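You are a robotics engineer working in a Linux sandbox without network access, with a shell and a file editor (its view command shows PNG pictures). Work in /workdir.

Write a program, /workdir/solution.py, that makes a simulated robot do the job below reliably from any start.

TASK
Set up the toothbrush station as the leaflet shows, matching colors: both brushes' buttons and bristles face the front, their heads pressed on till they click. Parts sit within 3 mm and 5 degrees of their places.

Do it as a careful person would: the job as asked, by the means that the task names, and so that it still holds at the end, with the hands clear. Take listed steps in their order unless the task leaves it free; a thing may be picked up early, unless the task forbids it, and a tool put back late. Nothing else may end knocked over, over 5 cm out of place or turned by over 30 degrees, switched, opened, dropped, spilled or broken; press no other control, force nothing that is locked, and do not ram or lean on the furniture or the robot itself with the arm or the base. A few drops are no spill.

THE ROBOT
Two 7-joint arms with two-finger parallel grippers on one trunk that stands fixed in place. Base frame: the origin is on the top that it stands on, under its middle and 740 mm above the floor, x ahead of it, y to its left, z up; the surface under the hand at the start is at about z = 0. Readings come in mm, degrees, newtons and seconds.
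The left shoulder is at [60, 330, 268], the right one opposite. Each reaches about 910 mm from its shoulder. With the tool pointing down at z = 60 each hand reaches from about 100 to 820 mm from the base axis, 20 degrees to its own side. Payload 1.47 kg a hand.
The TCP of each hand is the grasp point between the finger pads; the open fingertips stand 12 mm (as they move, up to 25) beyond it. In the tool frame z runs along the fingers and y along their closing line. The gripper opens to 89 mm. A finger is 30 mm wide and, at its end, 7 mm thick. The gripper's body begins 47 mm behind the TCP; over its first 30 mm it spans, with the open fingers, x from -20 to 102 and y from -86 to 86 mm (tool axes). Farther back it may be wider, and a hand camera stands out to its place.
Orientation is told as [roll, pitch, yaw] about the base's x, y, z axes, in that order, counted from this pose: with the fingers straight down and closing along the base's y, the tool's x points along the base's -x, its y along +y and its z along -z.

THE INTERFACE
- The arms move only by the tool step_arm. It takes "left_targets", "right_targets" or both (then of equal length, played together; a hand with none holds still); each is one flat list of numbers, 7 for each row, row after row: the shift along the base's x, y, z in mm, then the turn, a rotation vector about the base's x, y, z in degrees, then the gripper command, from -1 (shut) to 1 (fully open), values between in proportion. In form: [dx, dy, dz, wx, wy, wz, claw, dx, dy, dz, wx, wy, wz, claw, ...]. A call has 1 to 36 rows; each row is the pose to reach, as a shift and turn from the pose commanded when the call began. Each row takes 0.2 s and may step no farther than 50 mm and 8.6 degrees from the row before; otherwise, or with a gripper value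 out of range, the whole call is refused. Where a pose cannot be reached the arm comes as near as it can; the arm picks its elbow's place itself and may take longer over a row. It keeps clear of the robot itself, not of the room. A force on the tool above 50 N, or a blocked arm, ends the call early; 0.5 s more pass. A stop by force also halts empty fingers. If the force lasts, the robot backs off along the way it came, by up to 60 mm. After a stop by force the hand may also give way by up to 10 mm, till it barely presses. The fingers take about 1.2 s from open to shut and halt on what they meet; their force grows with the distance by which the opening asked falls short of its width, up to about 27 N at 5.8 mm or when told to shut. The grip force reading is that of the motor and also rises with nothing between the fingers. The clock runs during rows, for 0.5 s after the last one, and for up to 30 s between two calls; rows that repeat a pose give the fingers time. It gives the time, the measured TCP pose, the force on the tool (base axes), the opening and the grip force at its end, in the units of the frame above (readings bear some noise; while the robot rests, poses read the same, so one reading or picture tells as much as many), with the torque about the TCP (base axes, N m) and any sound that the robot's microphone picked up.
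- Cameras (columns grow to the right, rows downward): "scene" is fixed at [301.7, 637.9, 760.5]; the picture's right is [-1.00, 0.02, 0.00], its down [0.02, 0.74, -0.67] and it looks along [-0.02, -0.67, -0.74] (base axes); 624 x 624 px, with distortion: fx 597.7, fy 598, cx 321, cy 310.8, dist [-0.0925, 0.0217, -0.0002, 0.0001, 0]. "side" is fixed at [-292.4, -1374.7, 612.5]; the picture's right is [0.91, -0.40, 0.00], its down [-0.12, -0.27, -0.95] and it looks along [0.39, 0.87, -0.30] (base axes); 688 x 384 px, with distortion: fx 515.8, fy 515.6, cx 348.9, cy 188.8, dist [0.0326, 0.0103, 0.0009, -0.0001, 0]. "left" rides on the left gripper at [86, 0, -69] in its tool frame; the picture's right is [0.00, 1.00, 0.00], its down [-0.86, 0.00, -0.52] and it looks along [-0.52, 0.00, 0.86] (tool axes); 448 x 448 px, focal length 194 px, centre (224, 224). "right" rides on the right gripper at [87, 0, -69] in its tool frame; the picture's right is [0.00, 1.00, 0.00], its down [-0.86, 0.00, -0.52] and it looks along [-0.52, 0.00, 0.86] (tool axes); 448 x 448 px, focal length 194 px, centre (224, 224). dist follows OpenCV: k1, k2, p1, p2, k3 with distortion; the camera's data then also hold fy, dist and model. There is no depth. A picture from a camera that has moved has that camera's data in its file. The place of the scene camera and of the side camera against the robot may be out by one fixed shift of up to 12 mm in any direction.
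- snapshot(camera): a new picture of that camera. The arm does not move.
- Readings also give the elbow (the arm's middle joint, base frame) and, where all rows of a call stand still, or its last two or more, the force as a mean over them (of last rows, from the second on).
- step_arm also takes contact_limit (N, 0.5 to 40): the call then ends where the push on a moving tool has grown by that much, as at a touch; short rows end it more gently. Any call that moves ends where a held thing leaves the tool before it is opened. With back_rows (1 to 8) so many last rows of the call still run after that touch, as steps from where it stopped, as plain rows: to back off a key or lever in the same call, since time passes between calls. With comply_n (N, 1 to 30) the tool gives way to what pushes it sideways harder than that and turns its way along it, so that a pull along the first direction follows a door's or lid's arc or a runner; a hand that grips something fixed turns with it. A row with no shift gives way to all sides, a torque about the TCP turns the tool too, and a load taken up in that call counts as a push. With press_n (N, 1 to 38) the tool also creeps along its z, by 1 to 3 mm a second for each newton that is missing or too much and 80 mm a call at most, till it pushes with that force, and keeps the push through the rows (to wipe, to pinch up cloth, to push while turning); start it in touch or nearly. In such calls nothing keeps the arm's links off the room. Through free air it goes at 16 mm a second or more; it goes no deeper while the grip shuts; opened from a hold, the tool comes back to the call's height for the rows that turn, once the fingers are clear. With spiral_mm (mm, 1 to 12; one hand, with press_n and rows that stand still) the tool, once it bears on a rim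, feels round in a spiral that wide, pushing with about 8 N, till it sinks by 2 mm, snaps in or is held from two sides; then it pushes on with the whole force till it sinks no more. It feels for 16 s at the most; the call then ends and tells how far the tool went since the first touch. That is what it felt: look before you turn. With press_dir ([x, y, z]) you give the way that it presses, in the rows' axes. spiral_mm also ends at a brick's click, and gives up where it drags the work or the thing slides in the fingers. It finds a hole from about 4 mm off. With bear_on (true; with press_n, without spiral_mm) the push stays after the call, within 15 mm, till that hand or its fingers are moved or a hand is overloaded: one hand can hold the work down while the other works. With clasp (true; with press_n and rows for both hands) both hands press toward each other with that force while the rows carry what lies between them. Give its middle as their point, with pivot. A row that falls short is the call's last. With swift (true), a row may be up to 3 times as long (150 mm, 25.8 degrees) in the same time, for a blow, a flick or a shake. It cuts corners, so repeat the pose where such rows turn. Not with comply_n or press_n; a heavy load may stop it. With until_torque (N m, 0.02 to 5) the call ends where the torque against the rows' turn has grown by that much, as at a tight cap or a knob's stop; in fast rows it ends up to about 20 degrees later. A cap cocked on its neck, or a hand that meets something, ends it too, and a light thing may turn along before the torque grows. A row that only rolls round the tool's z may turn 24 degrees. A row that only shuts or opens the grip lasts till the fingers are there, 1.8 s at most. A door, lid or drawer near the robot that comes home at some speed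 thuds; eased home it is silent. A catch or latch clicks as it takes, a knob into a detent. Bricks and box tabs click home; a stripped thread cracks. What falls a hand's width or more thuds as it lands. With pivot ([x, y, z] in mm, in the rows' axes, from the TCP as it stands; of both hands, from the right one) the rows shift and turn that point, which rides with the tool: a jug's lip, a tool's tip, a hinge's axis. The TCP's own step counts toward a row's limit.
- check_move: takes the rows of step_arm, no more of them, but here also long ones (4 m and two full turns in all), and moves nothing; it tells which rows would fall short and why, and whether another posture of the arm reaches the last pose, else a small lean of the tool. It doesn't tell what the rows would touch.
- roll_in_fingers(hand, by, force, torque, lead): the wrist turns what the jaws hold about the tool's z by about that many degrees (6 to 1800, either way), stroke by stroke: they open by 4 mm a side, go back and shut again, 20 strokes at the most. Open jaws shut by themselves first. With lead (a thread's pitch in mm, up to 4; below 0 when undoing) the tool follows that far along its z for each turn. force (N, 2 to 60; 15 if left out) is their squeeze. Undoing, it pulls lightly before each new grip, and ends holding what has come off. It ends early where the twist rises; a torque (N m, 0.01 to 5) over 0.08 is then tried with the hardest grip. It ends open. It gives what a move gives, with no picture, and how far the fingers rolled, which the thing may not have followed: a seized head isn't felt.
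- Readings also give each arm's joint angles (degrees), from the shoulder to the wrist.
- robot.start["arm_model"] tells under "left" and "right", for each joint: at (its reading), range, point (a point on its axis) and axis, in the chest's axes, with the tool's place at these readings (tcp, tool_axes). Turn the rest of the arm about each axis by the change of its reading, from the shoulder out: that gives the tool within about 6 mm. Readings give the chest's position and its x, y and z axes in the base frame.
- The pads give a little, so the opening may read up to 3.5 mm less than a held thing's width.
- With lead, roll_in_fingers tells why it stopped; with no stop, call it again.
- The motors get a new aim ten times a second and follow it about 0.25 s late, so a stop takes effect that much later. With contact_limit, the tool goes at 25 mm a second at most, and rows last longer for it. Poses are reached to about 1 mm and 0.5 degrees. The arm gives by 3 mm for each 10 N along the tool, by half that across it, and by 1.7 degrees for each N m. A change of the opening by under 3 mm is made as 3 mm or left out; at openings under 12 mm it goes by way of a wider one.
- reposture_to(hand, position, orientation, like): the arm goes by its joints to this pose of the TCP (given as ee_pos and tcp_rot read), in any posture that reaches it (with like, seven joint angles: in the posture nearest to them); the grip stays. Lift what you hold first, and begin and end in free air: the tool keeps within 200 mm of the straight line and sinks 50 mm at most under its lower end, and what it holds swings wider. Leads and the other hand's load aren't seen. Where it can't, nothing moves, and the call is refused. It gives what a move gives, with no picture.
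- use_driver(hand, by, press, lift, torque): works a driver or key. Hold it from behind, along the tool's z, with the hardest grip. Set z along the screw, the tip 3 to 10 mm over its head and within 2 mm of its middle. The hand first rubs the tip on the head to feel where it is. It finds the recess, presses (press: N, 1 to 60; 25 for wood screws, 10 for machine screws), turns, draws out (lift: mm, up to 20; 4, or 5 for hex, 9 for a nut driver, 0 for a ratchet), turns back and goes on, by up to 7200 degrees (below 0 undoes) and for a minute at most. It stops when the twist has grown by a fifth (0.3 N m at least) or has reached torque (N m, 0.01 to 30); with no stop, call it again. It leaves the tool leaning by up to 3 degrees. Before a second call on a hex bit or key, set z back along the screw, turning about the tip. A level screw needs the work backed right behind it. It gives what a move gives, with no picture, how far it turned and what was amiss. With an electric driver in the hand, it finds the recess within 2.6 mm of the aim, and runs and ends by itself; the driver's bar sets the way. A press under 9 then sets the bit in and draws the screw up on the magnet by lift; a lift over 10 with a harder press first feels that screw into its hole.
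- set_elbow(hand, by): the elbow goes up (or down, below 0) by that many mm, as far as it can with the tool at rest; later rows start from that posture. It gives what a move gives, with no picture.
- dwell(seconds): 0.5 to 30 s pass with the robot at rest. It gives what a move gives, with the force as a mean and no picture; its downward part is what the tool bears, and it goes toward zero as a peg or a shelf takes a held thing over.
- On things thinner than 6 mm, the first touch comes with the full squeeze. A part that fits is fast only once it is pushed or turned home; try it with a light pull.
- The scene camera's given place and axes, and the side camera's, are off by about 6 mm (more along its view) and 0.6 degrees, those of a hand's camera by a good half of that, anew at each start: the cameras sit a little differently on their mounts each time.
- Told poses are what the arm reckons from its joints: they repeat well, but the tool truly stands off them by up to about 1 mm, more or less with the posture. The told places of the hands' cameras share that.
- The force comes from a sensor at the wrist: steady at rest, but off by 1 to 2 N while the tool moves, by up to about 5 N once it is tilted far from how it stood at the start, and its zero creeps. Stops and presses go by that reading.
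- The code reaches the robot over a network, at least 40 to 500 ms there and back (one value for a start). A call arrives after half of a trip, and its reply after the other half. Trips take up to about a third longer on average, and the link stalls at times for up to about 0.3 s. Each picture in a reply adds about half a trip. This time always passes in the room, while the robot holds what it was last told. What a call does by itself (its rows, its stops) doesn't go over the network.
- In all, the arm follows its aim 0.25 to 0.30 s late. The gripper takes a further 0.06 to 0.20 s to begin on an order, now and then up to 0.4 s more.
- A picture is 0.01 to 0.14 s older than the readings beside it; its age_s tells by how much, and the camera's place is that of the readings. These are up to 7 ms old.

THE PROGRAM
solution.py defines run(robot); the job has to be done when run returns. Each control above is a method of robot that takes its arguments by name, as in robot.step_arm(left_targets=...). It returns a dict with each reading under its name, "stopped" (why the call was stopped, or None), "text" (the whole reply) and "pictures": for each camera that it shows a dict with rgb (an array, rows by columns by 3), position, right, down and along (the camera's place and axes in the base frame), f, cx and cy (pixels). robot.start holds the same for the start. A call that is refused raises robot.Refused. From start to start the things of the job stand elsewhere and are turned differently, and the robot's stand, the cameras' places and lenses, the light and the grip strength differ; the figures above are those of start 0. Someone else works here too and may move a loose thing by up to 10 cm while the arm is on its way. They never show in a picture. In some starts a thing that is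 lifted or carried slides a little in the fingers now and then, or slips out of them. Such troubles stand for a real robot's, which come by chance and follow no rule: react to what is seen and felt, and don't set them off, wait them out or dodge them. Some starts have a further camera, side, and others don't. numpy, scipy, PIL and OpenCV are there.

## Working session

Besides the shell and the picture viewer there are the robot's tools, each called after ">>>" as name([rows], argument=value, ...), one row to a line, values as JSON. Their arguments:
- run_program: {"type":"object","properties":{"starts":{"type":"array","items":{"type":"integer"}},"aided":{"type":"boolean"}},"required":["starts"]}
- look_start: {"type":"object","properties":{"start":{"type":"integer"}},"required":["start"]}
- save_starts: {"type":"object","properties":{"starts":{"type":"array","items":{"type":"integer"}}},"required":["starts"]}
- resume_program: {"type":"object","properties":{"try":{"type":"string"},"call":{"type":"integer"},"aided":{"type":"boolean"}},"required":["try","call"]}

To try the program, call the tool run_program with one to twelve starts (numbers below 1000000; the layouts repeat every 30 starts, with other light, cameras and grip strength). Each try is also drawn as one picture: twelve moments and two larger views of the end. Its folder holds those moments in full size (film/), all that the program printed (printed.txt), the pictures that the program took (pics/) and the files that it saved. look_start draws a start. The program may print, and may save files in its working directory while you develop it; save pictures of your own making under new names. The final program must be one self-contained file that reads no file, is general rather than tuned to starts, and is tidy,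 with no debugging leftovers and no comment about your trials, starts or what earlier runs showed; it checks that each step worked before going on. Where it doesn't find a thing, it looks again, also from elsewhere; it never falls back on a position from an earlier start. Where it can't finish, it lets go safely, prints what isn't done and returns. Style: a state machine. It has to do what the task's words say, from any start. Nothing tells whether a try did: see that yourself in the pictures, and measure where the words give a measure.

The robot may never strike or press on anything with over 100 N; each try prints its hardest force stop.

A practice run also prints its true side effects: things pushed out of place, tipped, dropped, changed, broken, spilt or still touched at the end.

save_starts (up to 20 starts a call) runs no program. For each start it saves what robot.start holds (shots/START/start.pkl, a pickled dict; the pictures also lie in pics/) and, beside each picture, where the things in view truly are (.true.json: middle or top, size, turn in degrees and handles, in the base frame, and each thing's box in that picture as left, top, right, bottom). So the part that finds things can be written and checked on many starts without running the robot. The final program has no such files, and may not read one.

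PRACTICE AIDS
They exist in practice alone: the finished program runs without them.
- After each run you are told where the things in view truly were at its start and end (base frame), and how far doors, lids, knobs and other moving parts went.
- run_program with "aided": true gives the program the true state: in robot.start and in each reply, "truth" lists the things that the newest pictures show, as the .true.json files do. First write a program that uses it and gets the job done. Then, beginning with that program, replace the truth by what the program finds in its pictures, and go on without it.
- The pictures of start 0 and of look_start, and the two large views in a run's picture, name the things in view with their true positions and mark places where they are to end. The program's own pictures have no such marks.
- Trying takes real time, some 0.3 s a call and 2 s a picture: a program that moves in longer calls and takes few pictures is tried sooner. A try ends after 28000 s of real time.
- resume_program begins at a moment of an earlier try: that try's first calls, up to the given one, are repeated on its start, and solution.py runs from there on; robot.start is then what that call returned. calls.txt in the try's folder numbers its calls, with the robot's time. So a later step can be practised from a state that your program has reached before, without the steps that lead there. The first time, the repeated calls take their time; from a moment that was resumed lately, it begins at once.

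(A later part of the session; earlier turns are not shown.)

>>> run_program(starts=[1010,1011,1012,1013,1014,1015,1016,1017,1018,1019], aided=false)

```text
start 1010: the program ran to its end; ended at 364 s after 205 calls; force stops 0; side effects: none; picture: runs/039_start1010/film.png
truly, at the start (base frame, mm): blue toothbrush handle middle [428.0, 340.0, 91.0], turned -70.0 degrees; pink toothbrush handle middle [428.0, 260.0, 91.0], turned -115.0 degrees; green brush head middle [356.0, -130.0, 48.0], turned -90.0 degrees; yellow brush head middle [276.0, -130.0, 48.0], turned -90.0 degrees; brush head cover middle [397.0, -156.0, 64.0], turned 103.0 degrees; upturned gargle cup middle [313.0, 416.0, 48.0], turned 32.0 degrees; sand timer middle [502.0, 304.0, 48.0], turned -38.0 degrees; drip drawer middle [211.0, 209.0, 18.0], turned -51.0 degrees; blue brush head middle [276.0, -199.0, 49.0], turned -110.0 degrees; pink brush head middle [356.0, -201.0, 49.0], turned -65.0 degrees; toothbrush station base middle [398.0, 70.0, 34.0], turned -90.0 degrees; toothbrush board middle [358.0, 70.0, 11.0], turned -90.0 degrees; toothbrush station leaflet middle [640.0, 50.0, 133.0], turned -90.0 degrees; lavender guest soap middle [417.0, 530.0, 19.0], turned -86.0 degrees; lavender guest soap middle [483.0, 530.0, 19.0], turned -93.0 degrees
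truly, at the end (base frame, mm): blue toothbrush handle middle [380.0, 101.0, 117.0], turned -89.0 degrees; pink toothbrush handle middle [380.0, 41.0, 117.0], turned -89.0 degrees; green brush head middle [395.0, -10.0, 82.0], turned -90.0 degrees; yellow brush head middle [395.0, -33.0, 82.0], turned -90.0 degrees; brush head cover middle [398.0, -22.0, 90.0], turned 103.0 degrees; upturned gargle cup middle [398.0, 162.0, 75.0], turned 2.0 degrees; sand timer middle [429.0, 70.0, 75.0], turned -38.0 degrees; drip drawer middle [371.0, 70.0, 22.0], turned -90.0 degrees; blue brush head middle [378.0, 101.0, 220.0], turned -90.0 degrees; pink brush head middle [378.0, 41.0, 220.0], turned -91.0 degrees; blue guest towel middle [349.0, -452.0, 22.0], its own corners [[425.0, -549.0, 3.0], [329.0, -486.0, 3.0], [217.0, -489.0, 35.0], [402.0, -304.0, 12.0]], 31% lying open; lavender guest soap middle [417.0, 530.0, 19.0], turned -86.0 degrees; lavender guest soap middle [483.0, 530.0, 19.0], turned -93.0 degrees; bamboo drain grid middle [450.0, 628.0, 19.0], turned -2.0 degrees
The toothbrush station is set up.

start 1011: the program ran to its end; ended at 331 s after 191 calls; force stops 0; side effects: none; picture: runs/039_start1011/film.png
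truly, at the start (base frame, mm): blue toothbrush handle middle [428.0, 190.0, 91.0], turned -70.0 degrees; pink toothbrush handle middle [428.0, 110.0, 91.0], turned -115.0 degrees; green brush head middle [356.0, -280.0, 48.0], turned -90.0 degrees; yellow brush head middle [276.0, -280.0, 48.0], turned -90.0 degrees; brush head cover middle [467.0, -271.0, 64.0], turned 51.0 degrees; upturned gargle cup middle [212.0, 247.0, 48.0], turned -163.0 degrees; sand timer middle [484.0, -131.0, 49.0], turned -138.0 degrees; drip drawer middle [193.0, 98.0, 17.0], turned -61.0 degrees; blue brush head middle [276.0, -349.0, 48.0], turned -110.0 degrees; pink brush head middle [356.0, -351.0, 49.0], turned -65.0 degrees; toothbrush station base middle [398.0, -80.0, 34.0], turned -90.0 degrees; toothbrush station leaflet middle [640.0, -99.0, 133.0], turned -92.0 degrees; toothbrush board middle [358.0, -80.0, 11.0], turned -90.0 degrees; blue guest towel middle [349.0, -602.0, 22.0], its own corners [[425.0, -699.0, 3.0], [329.0, -636.0, 3.0], [217.0, -639.0, 35.0], [402.0, -455.0, 13.0]], 30% lying open; bamboo towel tray middle [628.0, -580.0, 14.0], turned -90.0 degrees
truly, at the end (base frame, mm): blue toothbrush handle middle [379.0, -49.0, 117.0], turned -90.0 degrees; pink toothbrush handle middle [379.0, -109.0, 117.0], turned -90.0 degrees; green brush head middle [395.0, -159.0, 82.0], turned -90.0 degrees; yellow brush head middle [394.0, -183.0, 82.0], turned -90.0 degrees; brush head cover middle [396.0, -171.0, 90.0], turned 67.0 degrees; upturned gargle cup middle [398.0, 12.0, 75.0], turned -148.0 degrees; sand timer middle [428.0, -79.0, 75.0], turned -139.0 degrees; drip drawer middle [370.0, -80.0, 22.0], turned -90.0 degrees; blue brush head middle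 [377.0, -49.0, 220.0], turned -90.0 degrees; pink brush head middle [377.0, -109.0, 220.0], turned -89.0 degrees; bamboo drain grid middle [450.0, 478.0, 19.0], turned -2.0 degrees; blue guest towel middle [349.0, -602.0, 22.0], its own corners [[425.0, -699.0, 3.0], [329.0, -636.0, 3.0], [217.0, -639.0, 35.0], [402.0, -454.0, 12.0]], 30% lying open; lavender guest soap middle [417.0, 380.0, 19.0], turned -86.0 degrees; lavender guest soap middle [483.0, 380.0, 19.0], turned -93.0 degrees; china soap dish middle [575.0, 430.0, 18.0], turned -90.0 degrees; soap board middle [563.0, 430.0, 4.0], turned -90.0 degrees
The toothbrush station is set up.

start 1012: the program ran to its end; ended at 344 s after 195 calls; force stops 0; side effects: none; picture: runs/039_start1012/film.png
truly, at the start (base frame, mm): blue toothbrush handle middle [378.0, 290.0, 91.0], turned -70.0 degrees; pink toothbrush handle middle [378.0, 210.0, 91.0], turned -115.0 degrees; green brush head middle [306.0, -180.0, 48.0], turned -90.0 degrees; yellow brush head middle [226.0, -180.0, 48.0], turned -90.0 degrees; brush head cover middle [397.0, -183.0, 64.0], turned 33.0 degrees; upturned gargle cup middle [190.0, 380.0, 48.0], turned 38.0 degrees; sand timer middle [415.0, 79.0, 49.0], turned -55.0 degrees; drip drawer middle [121.0, 194.0, 15.0], turned 29.0 degrees; blue brush head middle [226.0, -249.0, 49.0], turned -110.0 degrees; pink brush head middle [306.0, -251.0, 49.0], turned -65.0 degrees; toothbrush station leaflet middle [598.0, 26.0, 133.0], turned -90.0 degrees; toothbrush station base middle [348.0, 20.0, 34.0], turned -90.0 degrees; toothbrush board middle [308.0, 20.0, 11.0], turned -90.0 degrees; blue guest towel middle [299.0, -502.0, 22.0], its own corners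 [[375.0, -600.0, 3.0], [279.0, -536.0, 3.0], [166.0, -539.0, 34.0], [352.0, -355.0, 13.0]], 30% lying open
truly, at the end (base frame, mm): blue toothbrush handle middle [330.0, 51.0, 117.0], turned -91.0 degrees; pink toothbrush handle middle [329.0, -9.0, 118.0], turned -89.0 degrees; green brush head middle [345.0, -59.0, 82.0], turned -90.0 degrees; yellow brush head middle [346.0, -83.0, 82.0], turned -90.0 degrees; brush head cover middle [347.0, -71.0, 90.0], turned 31.0 degrees; upturned gargle cup middle [348.0, 112.0, 75.0], turned 8.0 degrees; sand timer middle [379.0, 21.0, 75.0], turned -55.0 degrees; drip drawer middle [321.0, 20.0, 22.0], turned -90.0 degrees; blue brush head middle [328.0, 51.0, 220.0], turned -90.0 degrees; pink brush head middle [327.0, -9.0, 220.0], turned -89.0 degrees; blue guest towel middle [299.0, -502.0, 22.0], its own corners [[375.0, -600.0, 3.0], [279.0, -536.0, 3.0], [167.0, -539.0, 34.0], [352.0, -354.0, 12.0]], 31% lying open; lavender guest soap middle [367.0, 480.0, 19.0], turned -86.0 degrees; lavender guest soap middle [433.0, 480.0, 19.0], turned -93.0 degrees; bamboo drain grid middle [400.0, 578.0, 19.0], turned -2.0 degrees; china soap dish middle [525.0, 530.0, 18.0], turned -90.0 degrees; soap board middle [513.0, 530.0, 4.0], turned -90.0 degrees
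The toothbrush station is set up.

start 1013: the program ran to its end; ended at 408 s after 225 calls; force stops 0; side effects: none; picture: runs/039_start1013/film.png
truly, at the start (base frame, mm): blue toothbrush handle middle [428.0, 240.0, 91.0], turned -70.0 degrees; pink toothbrush handle middle [428.0, 160.0, 91.0], turned -115.0 degrees; green brush head middle [356.0, -230.0, 48.0], turned -90.0 degrees; yellow brush head middle [276.0, -230.0, 48.0], turned -90.0 degrees; brush head cover middle [439.0, -336.0, 65.0], turned 46.0 degrees; upturned gargle cup middle [300.0, 311.0, 48.0], turned -116.0 degrees; sand timer middle [454.0, 238.0, 48.0], turned -60.0 degrees; drip drawer middle [177.0, 134.0, 16.0], turned -1.0 degrees; blue brush head middle [276.0, -299.0, 49.0], turned -110.0 degrees; pink brush head middle [356.0, -301.0, 49.0], turned -65.0 degrees; toothbrush station base middle [398.0, -30.0, 34.0], turned -90.0 degrees; toothbrush board middle [358.0, -30.0, 11.0], turned -90.0 degrees; blue guest towel middle [349.0, -552.0, 22.0], its own corners [[425.0, -649.0, 3.0], [329.0, -586.0, 3.0], [216.0, -589.0, 34.0], [402.0, -405.0, 13.0]], 30% lying open; toothbrush station leaflet middle [643.0, -104.0, 133.0], turned -89.0 degrees
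truly, at the end (base frame, mm): blue toothbrush handle middle [380.0, 0.0, 117.0], turned -90.0 degrees; pink toothbrush handle middle [379.0, -60.0, 117.0], turned -90.0 degrees; green brush head middle [395.0, -110.0, 82.0], turned -90.0 degrees; yellow brush head middle [395.0, -134.0, 82.0], turned -90.0 degrees; brush head cover middle [398.0, -122.0, 90.0], turned 61.0 degrees; upturned gargle cup middle [398.0, 62.0, 75.0], turned -116.0 degrees; sand timer middle [428.0, -29.0, 75.0], turned -75.0 degrees; drip drawer middle [371.0, -30.0, 22.0], turned -90.0 degrees; blue brush head middle [377.0, 1.0, 220.0], turned -91.0 degrees; pink brush head middle [377.0, -59.0, 220.0], turned -90.0 degrees; blue guest towel middle [349.0, -552.0, 22.0], its own corners [[425.0, -649.0, 3.0], [329.0, -586.0, 3.0], [217.0, -589.0, 34.0], [402.0, -404.0, 12.0]], 30% lying open; lavender guest soap middle [417.0, 430.0, 19.0], turned -86.0 degrees; bamboo drain grid middle [450.0, 528.0, 19.0], turned -2.0 degrees; lavender guest soap middle [483.0, 430.0, 19.0], turned -93.0 degrees; china soap dish middle [575.0, 480.0, 18.0], turned -90.0 degrees; soap board middle [563.0, 480.0, 4.0], turned -90.0 degrees
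The toothbrush station is set up.

start 1014: the program ran to its end; ended at 411 s after 222 calls; force stops 0; side effects: none; picture: runs/039_start1014/film.png
truly, at the start (base frame, mm): blue toothbrush handle middle [428.0, 340.0, 91.0], turned -70.0 degrees; pink toothbrush handle middle [428.0, 260.0, 91.0], turned -115.0 degrees; green brush head middle [356.0, -130.0, 48.0], turned -90.0 degrees; yellow brush head middle [276.0, -130.0, 48.0], turned -90.0 degrees; brush head cover middle [489.0, -226.0, 65.0], turned 117.0 degrees; upturned gargle cup middle [266.0, 442.0, 48.0], turned 119.0 degrees; sand timer middle [453.0, 307.0, 48.0], turned -117.0 degrees; drip drawer middle [218.0, 235.0, 18.0], turned 146.0 degrees; blue brush head middle [276.0, -199.0, 49.0], turned -110.0 degrees; pink brush head middle [356.0, -201.0, 49.0], turned -65.0 degrees; toothbrush station base middle [398.0, 70.0, 34.0], turned -90.0 degrees; toothbrush board middle [358.0, 70.0, 11.0], turned -90.0 degrees; toothbrush station leaflet middle [642.0, 86.0, 133.0], turned -88.0 degrees; blue guest towel middle [349.0, -452.0, 22.0], its own corners [[425.0, -549.0, 3.0], [329.0, -486.0, 3.0], [217.0, -489.0, 34.0], [402.0, -305.0, 13.0]], 30% lying open; lavender guest soap middle [417.0, 530.0, 19.0], turned -86.0 degrees; bamboo towel tray middle [628.0, -430.0, 14.0], turned -90.0 degrees
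truly, at the end (base frame, mm): blue toothbrush handle middle [379.0, 100.0, 117.0], turned -89.0 degrees; pink toothbrush handle middle [379.0, 40.0, 117.0], turned -90.0 degrees; green brush head middle [395.0, -10.0, 82.0], turned -90.0 degrees; yellow brush head middle [395.0, -33.0, 82.0], turned -91.0 degrees; brush head cover middle [398.0, -21.0, 90.0], turned 117.0 degrees; upturned gargle cup middle [397.0, 162.0, 75.0], turned 88.0 degrees; sand timer middle [428.0, 70.0, 75.0], turned -150.0 degrees; drip drawer middle [371.0, 70.0, 22.0], turned -90.0 degrees; blue brush head middle [377.0, 101.0, 220.0], turned -91.0 degrees; pink brush head middle [377.0, 40.0, 220.0], turned -90.0 degrees; blue guest towel middle [349.0, -452.0, 22.0], its own corners [[425.0, -549.0, 3.0], [329.0, -486.0, 3.0], [217.0, -489.0, 34.0], [402.0, -304.0, 12.0]], 30% lying open; lavender guest soap middle [417.0, 530.0, 19.0], turned -86.0 degrees; lavender guest soap middle [483.0, 530.0, 19.0], turned -93.0 degrees; bamboo drain grid middle [450.0, 628.0, 19.0], turned -2.0 degrees
The toothbrush station is set up.

start 1015: the program ran to its end; ended at 413 s after 192 calls; force stops 0; side effects: none; picture: runs/039_start1015/film.png
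truly, at the start (base frame, mm): blue toothbrush handle middle [428.0, 240.0, 91.0], turned -70.0 degrees; pink toothbrush handle middle [428.0, 160.0, 91.0], turned -115.0 degrees; green brush head middle [356.0, -230.0, 48.0], turned -90.0 degrees; yellow brush head middle [276.0, -230.0, 48.0], turned -90.0 degrees; brush head cover middle [466.0, -278.0, 64.0], turned 7.0 degrees; upturned gargle cup middle [278.0, 334.0, 48.0], turned 89.0 degrees; sand timer middle [469.0, 206.0, 48.0], turned 50.0 degrees; drip drawer middle [159.0, 155.0, 15.0], turned -19.0 degrees; blue brush head middle [276.0, -299.0, 49.0], turned -110.0 degrees; pink brush head middle [356.0, -301.0, 49.0], turned -65.0 degrees; toothbrush station base middle [398.0, -30.0, 34.0], turned -90.0 degrees; toothbrush board middle [358.0, -30.0, 11.0], turned -90.0 degrees; toothbrush station leaflet middle [641.0, -58.0, 133.0], turned -88.0 degrees; blue guest towel middle [349.0, -552.0, 22.0], its own corners [[425.0, -649.0, 3.0], [329.0, -586.0, 3.0], [216.0, -589.0, 34.0], [402.0, -405.0, 13.0]], 30% lying open; bamboo towel tray middle [628.0, -530.0, 14.0], turned -90.0 degrees
truly, at the end (base frame, mm): blue toothbrush handle middle [380.0, 1.0, 117.0], turned -90.0 degrees; pink toothbrush handle middle [380.0, -59.0, 117.0], turned -90.0 degrees; green brush head middle [396.0, -109.0, 82.0], turned -90.0 degrees; yellow brush head middle [396.0, -133.0, 82.0], turned -90.0 degrees; brush head cover middle [398.0, -121.0, 90.0], turned 22.0 degrees; upturned gargle cup middle [398.0, 63.0, 75.0], turned 89.0 degrees; sand timer middle [429.0, -30.0, 75.0], turned 50.0 degrees; drip drawer middle [372.0, -31.0, 22.0], turned -90.0 degrees; blue brush head middle [378.0,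 1.0, 220.0], turned -90.0 degrees; pink brush head middle [378.0, -59.0, 220.0], turned -91.0 degrees; blue guest towel middle [349.0, -552.0, 22.0], its own corners [[425.0, -649.0, 3.0], [329.0, -586.0, 3.0], [217.0, -589.0, 34.0], [402.0, -404.0, 12.0]], 30% lying open; lavender guest soap middle [417.0, 430.0, 19.0], turned -86.0 degrees; bamboo drain grid middle [450.0, 528.0, 19.0], turned -2.0 degrees; lavender guest soap middle [483.0, 430.0, 19.0], turned -93.0 degrees; china soap dish middle [575.0, 480.0, 18.0], turned -90.0 degrees; soap board middle [563.0, 480.0, 4.0], turned -90.0 degrees
The toothbrush station is set up.

start 1016: the program ran to its end; ended at 418 s after 235 calls; force stops 0; side effects: none; picture: runs/039_start1016/film.png
truly, at the start (base frame, mm): blue toothbrush handle middle [428.0, 190.0, 91.0], turned -70.0 degrees; pink toothbrush handle middle [428.0, 110.0, 91.0], turned -115.0 degrees; green brush head middle [356.0, -280.0, 48.0], turned -90.0 degrees; yellow brush head middle [276.0, -280.0, 48.0], turned -90.0 degrees; brush head cover middle [425.0, -387.0, 65.0], turned 179.0 degrees; upturned gargle cup middle [267.0, 301.0, 48.0], turned -134.0 degrees; sand timer middle [336.0, 223.0, 48.0], turned -78.0 degrees; drip drawer middle [244.0, 145.0, 18.0], turned 178.0 degrees; blue brush head middle [276.0, -349.0, 49.0], turned -110.0 degrees; pink brush head middle [356.0, -351.0, 49.0], turned -65.0 degrees; toothbrush station leaflet middle [643.0, -95.0, 133.0], turned -88.0 degrees; toothbrush station base middle [398.0, -80.0, 34.0], turned -90.0 degrees; toothbrush board middle [358.0, -80.0, 11.0], turned -90.0 degrees; blue guest towel middle [349.0, -602.0, 22.0], its own corners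 [[425.0, -699.0, 3.0], [329.0, -636.0, 3.0], [217.0, -639.0, 34.0], [402.0, -455.0, 13.0]], 30% lying open
truly, at the end (base frame, mm): blue toothbrush handle middle [380.0, -49.0, 117.0], turned -89.0 degrees; pink toothbrush handle middle [380.0, -110.0, 117.0], turned -90.0 degrees; green brush head middle [395.0, -159.0, 82.0], turned -90.0 degrees; yellow brush head middle [395.0, -184.0, 82.0], turned -90.0 degrees; brush head cover middle [397.0, -171.0, 90.0], turned -151.0 degrees; upturned gargle cup middle [398.0, 12.0, 75.0], turned -137.0 degrees; sand timer middle [429.0, -80.0, 75.0], turned -78.0 degrees; drip drawer middle [371.0, -80.0, 22.0], turned -90.0 degrees; blue brush head middle [377.0, -49.0, 220.0], turned -91.0 degrees; pink brush head middle [377.0, -110.0, 220.0], turned -90.0 degrees; bamboo drain grid middle [450.0, 478.0, 19.0], turned -2.0 degrees; blue guest towel middle [349.0, -602.0, 22.0], its own corners [[425.0, -699.0, 3.0], [329.0, -636.0, 3.0], [217.0, -639.0, 34.0], [402.0, -454.0, 12.0]], 30% lying open; lavender guest soap middle [417.0, 380.0, 19.0], turned -86.0 degrees; lavender guest soap middle [483.0, 380.0, 19.0], turned -93.0 degrees; china soap dish middle [575.0, 430.0, 18.0], turned -90.0 degrees; soap board middle [563.0, 430.0, 4.0], turned -90.0 degrees
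The toothbrush station is set up.

start 1017: the program ran to its end; ended at 346 s after 192 calls; force stops 0; side effects: none; picture: runs/039_start1017/film.png
truly, at the start (base frame, mm): blue toothbrush handle middle [428.0, 240.0, 91.0], turned -70.0 degrees; pink toothbrush handle middle [428.0, 160.0, 91.0], turned -115.0 degrees; green brush head middle [356.0, -230.0, 48.0], turned -90.0 degrees; yellow brush head middle [276.0, -230.0, 48.0], turned -90.0 degrees; brush head cover middle [392.0, -328.0, 65.0], turned -175.0 degrees; upturned gargle cup middle [241.0, 326.0, 48.0], turned 28.0 degrees; sand timer middle [456.0, 199.0, 48.0], turned 120.0 degrees; drip drawer middle [186.0, 171.0, 16.0], turned -36.0 degrees; blue brush head middle [276.0, -299.0, 49.0], turned -110.0 degrees; pink brush head middle [356.0, -301.0, 49.0], turned -65.0 degrees; toothbrush station leaflet middle [637.0, 1.0, 133.0], turned -89.0 degrees; toothbrush station base middle [398.0, -30.0, 34.0], turned -90.0 degrees; toothbrush board middle [358.0, -30.0, 11.0], turned -90.0 degrees; lavender guest soap middle [483.0, 430.0, 19.0], turned -93.0 degrees; lavender guest soap middle [417.0, 430.0, 19.0], turned -86.0 degrees
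truly, at the end (base frame, mm): blue toothbrush handle middle [380.0, 0.0, 117.0], turned -91.0 degrees; pink toothbrush handle middle [380.0, -60.0, 117.0], turned -90.0 degrees; green brush head middle [396.0, -110.0, 82.0], turned -90.0 degrees; yellow brush head middle [396.0, -134.0, 82.0], turned -90.0 degrees; brush head cover middle [398.0, -121.0, 90.0], turned -160.0 degrees; upturned gargle cup middle [399.0, 62.0, 75.0], turned 28.0 degrees; sand timer middle [429.0, -29.0, 75.0], turned 148.0 degrees; drip drawer middle [371.0, -30.0, 22.0], turned -90.0 degrees; blue brush head middle [378.0, 1.0, 220.0], turned -90.0 degrees; pink brush head middle [378.0, -59.0, 220.0], turned -90.0 degrees; blue guest towel middle [348.0, -552.0, 22.0], its own corners [[424.0, -650.0, 3.0], [329.0, -587.0, 3.0], [216.0, -589.0, 34.0], [402.0, -404.0, 13.0]], 30% lying open; lavender guest soap middle [417.0, 430.0, 19.0], turned -86.0 degrees; bamboo drain grid middle [450.0, 528.0, 19.0], turned -2.0 degrees; lavender guest soap middle [483.0, 430.0, 19.0], turned -93.0 degrees; china soap dish middle [575.0, 480.0, 18.0], turned -90.0 degrees; soap board middle [563.0, 480.0, 4.0], turned -90.0 degrees
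The toothbrush station is set up.

start 1018: the program ran to its end; ended at 429 s after 197 calls; force stops 0; side effects: none; picture: runs/039_start1018/film.png
truly, at the start (base frame, mm): blue toothbrush handle middle [428.0, 240.0, 91.0], turned -70.0 degrees; pink toothbrush handle middle [428.0, 160.0, 91.0], turned -115.0 degrees; green brush head middle [356.0, -230.0, 48.0], turned -90.0 degrees; yellow brush head middle [276.0, -230.0, 48.0], turned -90.0 degrees; brush head cover middle [457.0, -325.0, 64.0], turned -140.0 degrees; upturned gargle cup middle [310.0, 259.0, 48.0], turned -131.0 degrees; sand timer middle [460.0, 47.0, 49.0], turned 151.0 degrees; drip drawer middle [192.0, 200.0, 17.0], turned 35.0 degrees; blue brush head middle [276.0, -299.0, 48.0], turned -110.0 degrees; pink brush head middle [356.0, -301.0, 48.0], turned -65.0 degrees; toothbrush station base middle [398.0, -30.0, 34.0], turned -90.0 degrees; toothbrush board middle [358.0, -30.0, 11.0], turned -90.0 degrees; blue guest towel middle [349.0, -552.0, 22.0], its own corners [[425.0, -649.0, 3.0], [329.0, -586.0, 3.0], [217.0, -589.0, 34.0], [401.0, -404.0, 13.0]], 30% lying open; toothbrush station leaflet middle [641.0, -75.0, 133.0], turned -93.0 degrees; bamboo towel tray middle [628.0, -530.0, 14.0], turned -90.0 degrees; lavender guest soap middle [417.0, 430.0, 19.0], turned -86.0 degrees
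truly, at the end (base frame, mm): blue toothbrush handle middle [380.0, 0.0, 117.0], turned -89.0 degrees; pink toothbrush handle middle [379.0, -59.0, 117.0], turned -89.0 degrees; green brush head middle [396.0, -109.0, 82.0], turned -90.0 degrees; yellow brush head middle [395.0, -133.0, 82.0], turned -91.0 degrees; brush head cover middle [398.0, -121.0, 90.0], turned -125.0 degrees; upturned gargle cup middle [398.0, 63.0, 75.0], turned -132.0 degrees; sand timer middle [429.0, -30.0, 75.0], turned 151.0 degrees; drip drawer middle [371.0, -29.0, 22.0], turned -90.0 degrees; blue brush head middle [378.0, 0.0, 220.0], turned -90.0 degrees; pink brush head middle [377.0, -59.0, 220.0], turned -90.0 degrees; blue guest towel middle [349.0, -552.0, 22.0], its own corners [[425.0, -649.0, 3.0], [329.0, -586.0, 3.0], [217.0, -589.0, 34.0], [401.0, -404.0, 13.0]], 30% lying open; lavender guest soap middle [417.0, 430.0, 19.0], turned -86.0 degrees; bamboo drain grid middle [450.0, 528.0, 19.0], turned -2.0 degrees; lavender guest soap middle [483.0, 430.0, 19.0], turned -93.0 degrees; china soap dish middle [575.0, 480.0, 18.0], turned -90.0 degrees; soap board middle [563.0, 480.0, 4.0], turned -90.0 degrees
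The toothbrush station is set up.

start 1019: the program ran to its end; ended at 539 s after 288 calls; force stops 0; side effects: none; picture: runs/039_start1019/film.png
truly, at the start (base frame, mm): blue toothbrush handle middle [428.0, 240.0, 91.0], turned -70.0 degrees; pink toothbrush handle middle [428.0, 160.0, 91.0], turned -115.0 degrees; green brush head middle [356.0, -230.0, 48.0], turned -90.0 degrees; yellow brush head middle [276.0, -230.0, 48.0], turned -90.0 degrees; brush head cover middle [423.0, -342.0, 65.0], turned -127.0 degrees; upturned gargle cup middle [277.0, 333.0, 48.0], turned 132.0 degrees; sand timer middle [466.0, 14.0, 49.0], turned -153.0 degrees; drip drawer middle [166.0, 194.0, 15.0], turned 48.0 degrees; blue brush head middle [276.0, -299.0, 49.0], turned -110.0 degrees; pink brush head middle [356.0, -301.0, 49.0], turned -65.0 degrees; toothbrush station base middle [398.0, -30.0, 34.0], turned -90.0 degrees; toothbrush board middle [358.0, -30.0, 11.0], turned -90.0 degrees; toothbrush station leaflet middle [647.0, -7.0, 133.0], turned -91.0 degrees; blue guest towel middle [349.0, -552.0, 22.0], its own corners [[425.0, -649.0, 3.0], [329.0, -586.0, 3.0], [217.0, -589.0, 34.0], [402.0, -405.0, 13.0]], 30% lying open
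truly, at the end (base frame, mm): blue toothbrush handle middle [380.0, 1.0, 117.0], turned -90.0 degrees; pink toothbrush handle middle [380.0, -60.0, 117.0], turned -90.0 degrees; green brush head middle [396.0, -110.0, 82.0], turned -89.0 degrees; yellow brush head middle [395.0, -134.0, 82.0], turned -90.0 degrees; brush head cover middle [398.0, -121.0, 90.0], turned -112.0 degrees; upturned gargle cup middle [399.0, 62.0, 75.0], turned 137.0 degrees; sand timer middle [429.0, -30.0, 75.0], turned -153.0 degrees; drip drawer middle [372.0, -30.0, 22.0], turned -90.0 degrees; blue brush head middle [378.0, 1.0, 220.0], turned -90.0 degrees; pink brush head middle [378.0, -60.0, 220.0], turned -90.0 degrees; blue guest towel middle [349.0, -552.0, 22.0], its own corners [[425.0, -649.0, 3.0], [329.0, -586.0, 3.0], [217.0, -589.0, 34.0], [402.0, -404.0, 12.0]], 30% lying open; lavender guest soap middle [417.0, 430.0, 19.0], turned -86.0 degrees; bamboo drain grid middle [450.0, 528.0, 19.0], turned -2.0 degrees; lavender guest soap middle [483.0, 430.0, 19.0], turned -93.0 degrees; china soap dish middle [575.0, 480.0, 18.0], turned -90.0 degrees; soap board middle [563.0, 480.0, 4.0], turned -90.0 degrees
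The toothbrush station is set up.
```

```bash
cd /workdir; ls runs/039_start1019 runs/039_start1019/film; cat runs/039_start1019/printed.txt; for s in 1010 1011 1012 1013 1014 1015 1016 1017 1018 1019; do echo -n "$s clicks: "; grep -ci click runs/039_start$s/calls.txt; done; head -20 runs/039_start1019/calls.txt
```

```text
runs/039_start1019:
calls.txt
film
film.png
pics
printed.txt
solution.py

runs/039_start1019/film:
00_0s.png
01_23s.png
02_47s.png
03_78s.png
04_105s.png
05_139s.png
06_183s.png
07_237s.png
08_298s.png
09_353s.png
10_438s.png
11_539s.png
The toothbrush station is set up.
1010 clicks: 0
1011 clicks: 0
1012 clicks: 0
1013 clicks: 0
1014 clicks: 0
1015 clicks: 0
1016 clicks: 0
1017 clicks: 0
1018 clicks: 0
1019 clicks: 0
1 4.7 s step_arm
2 5.0 s check_move
3 5.2 s check_move
4 8.0 s step_arm
5 8.3 s snapshot
6 8.7 s check_move
7 8.9 s check_move
8 11.9 s step_arm
9 12.1 s snapshot
10 12.5 s check_move
11 12.8 s check_move
12 17.4 s step_arm
13 17.6 s snapshot
14 18.0 s check_move
15 18.2 s check_move
16 22.6 s step_arm
17 22.8 s snapshot
18 28.6 s step_arm
19 28.8 s check_move
20 29.1 s check_move
```

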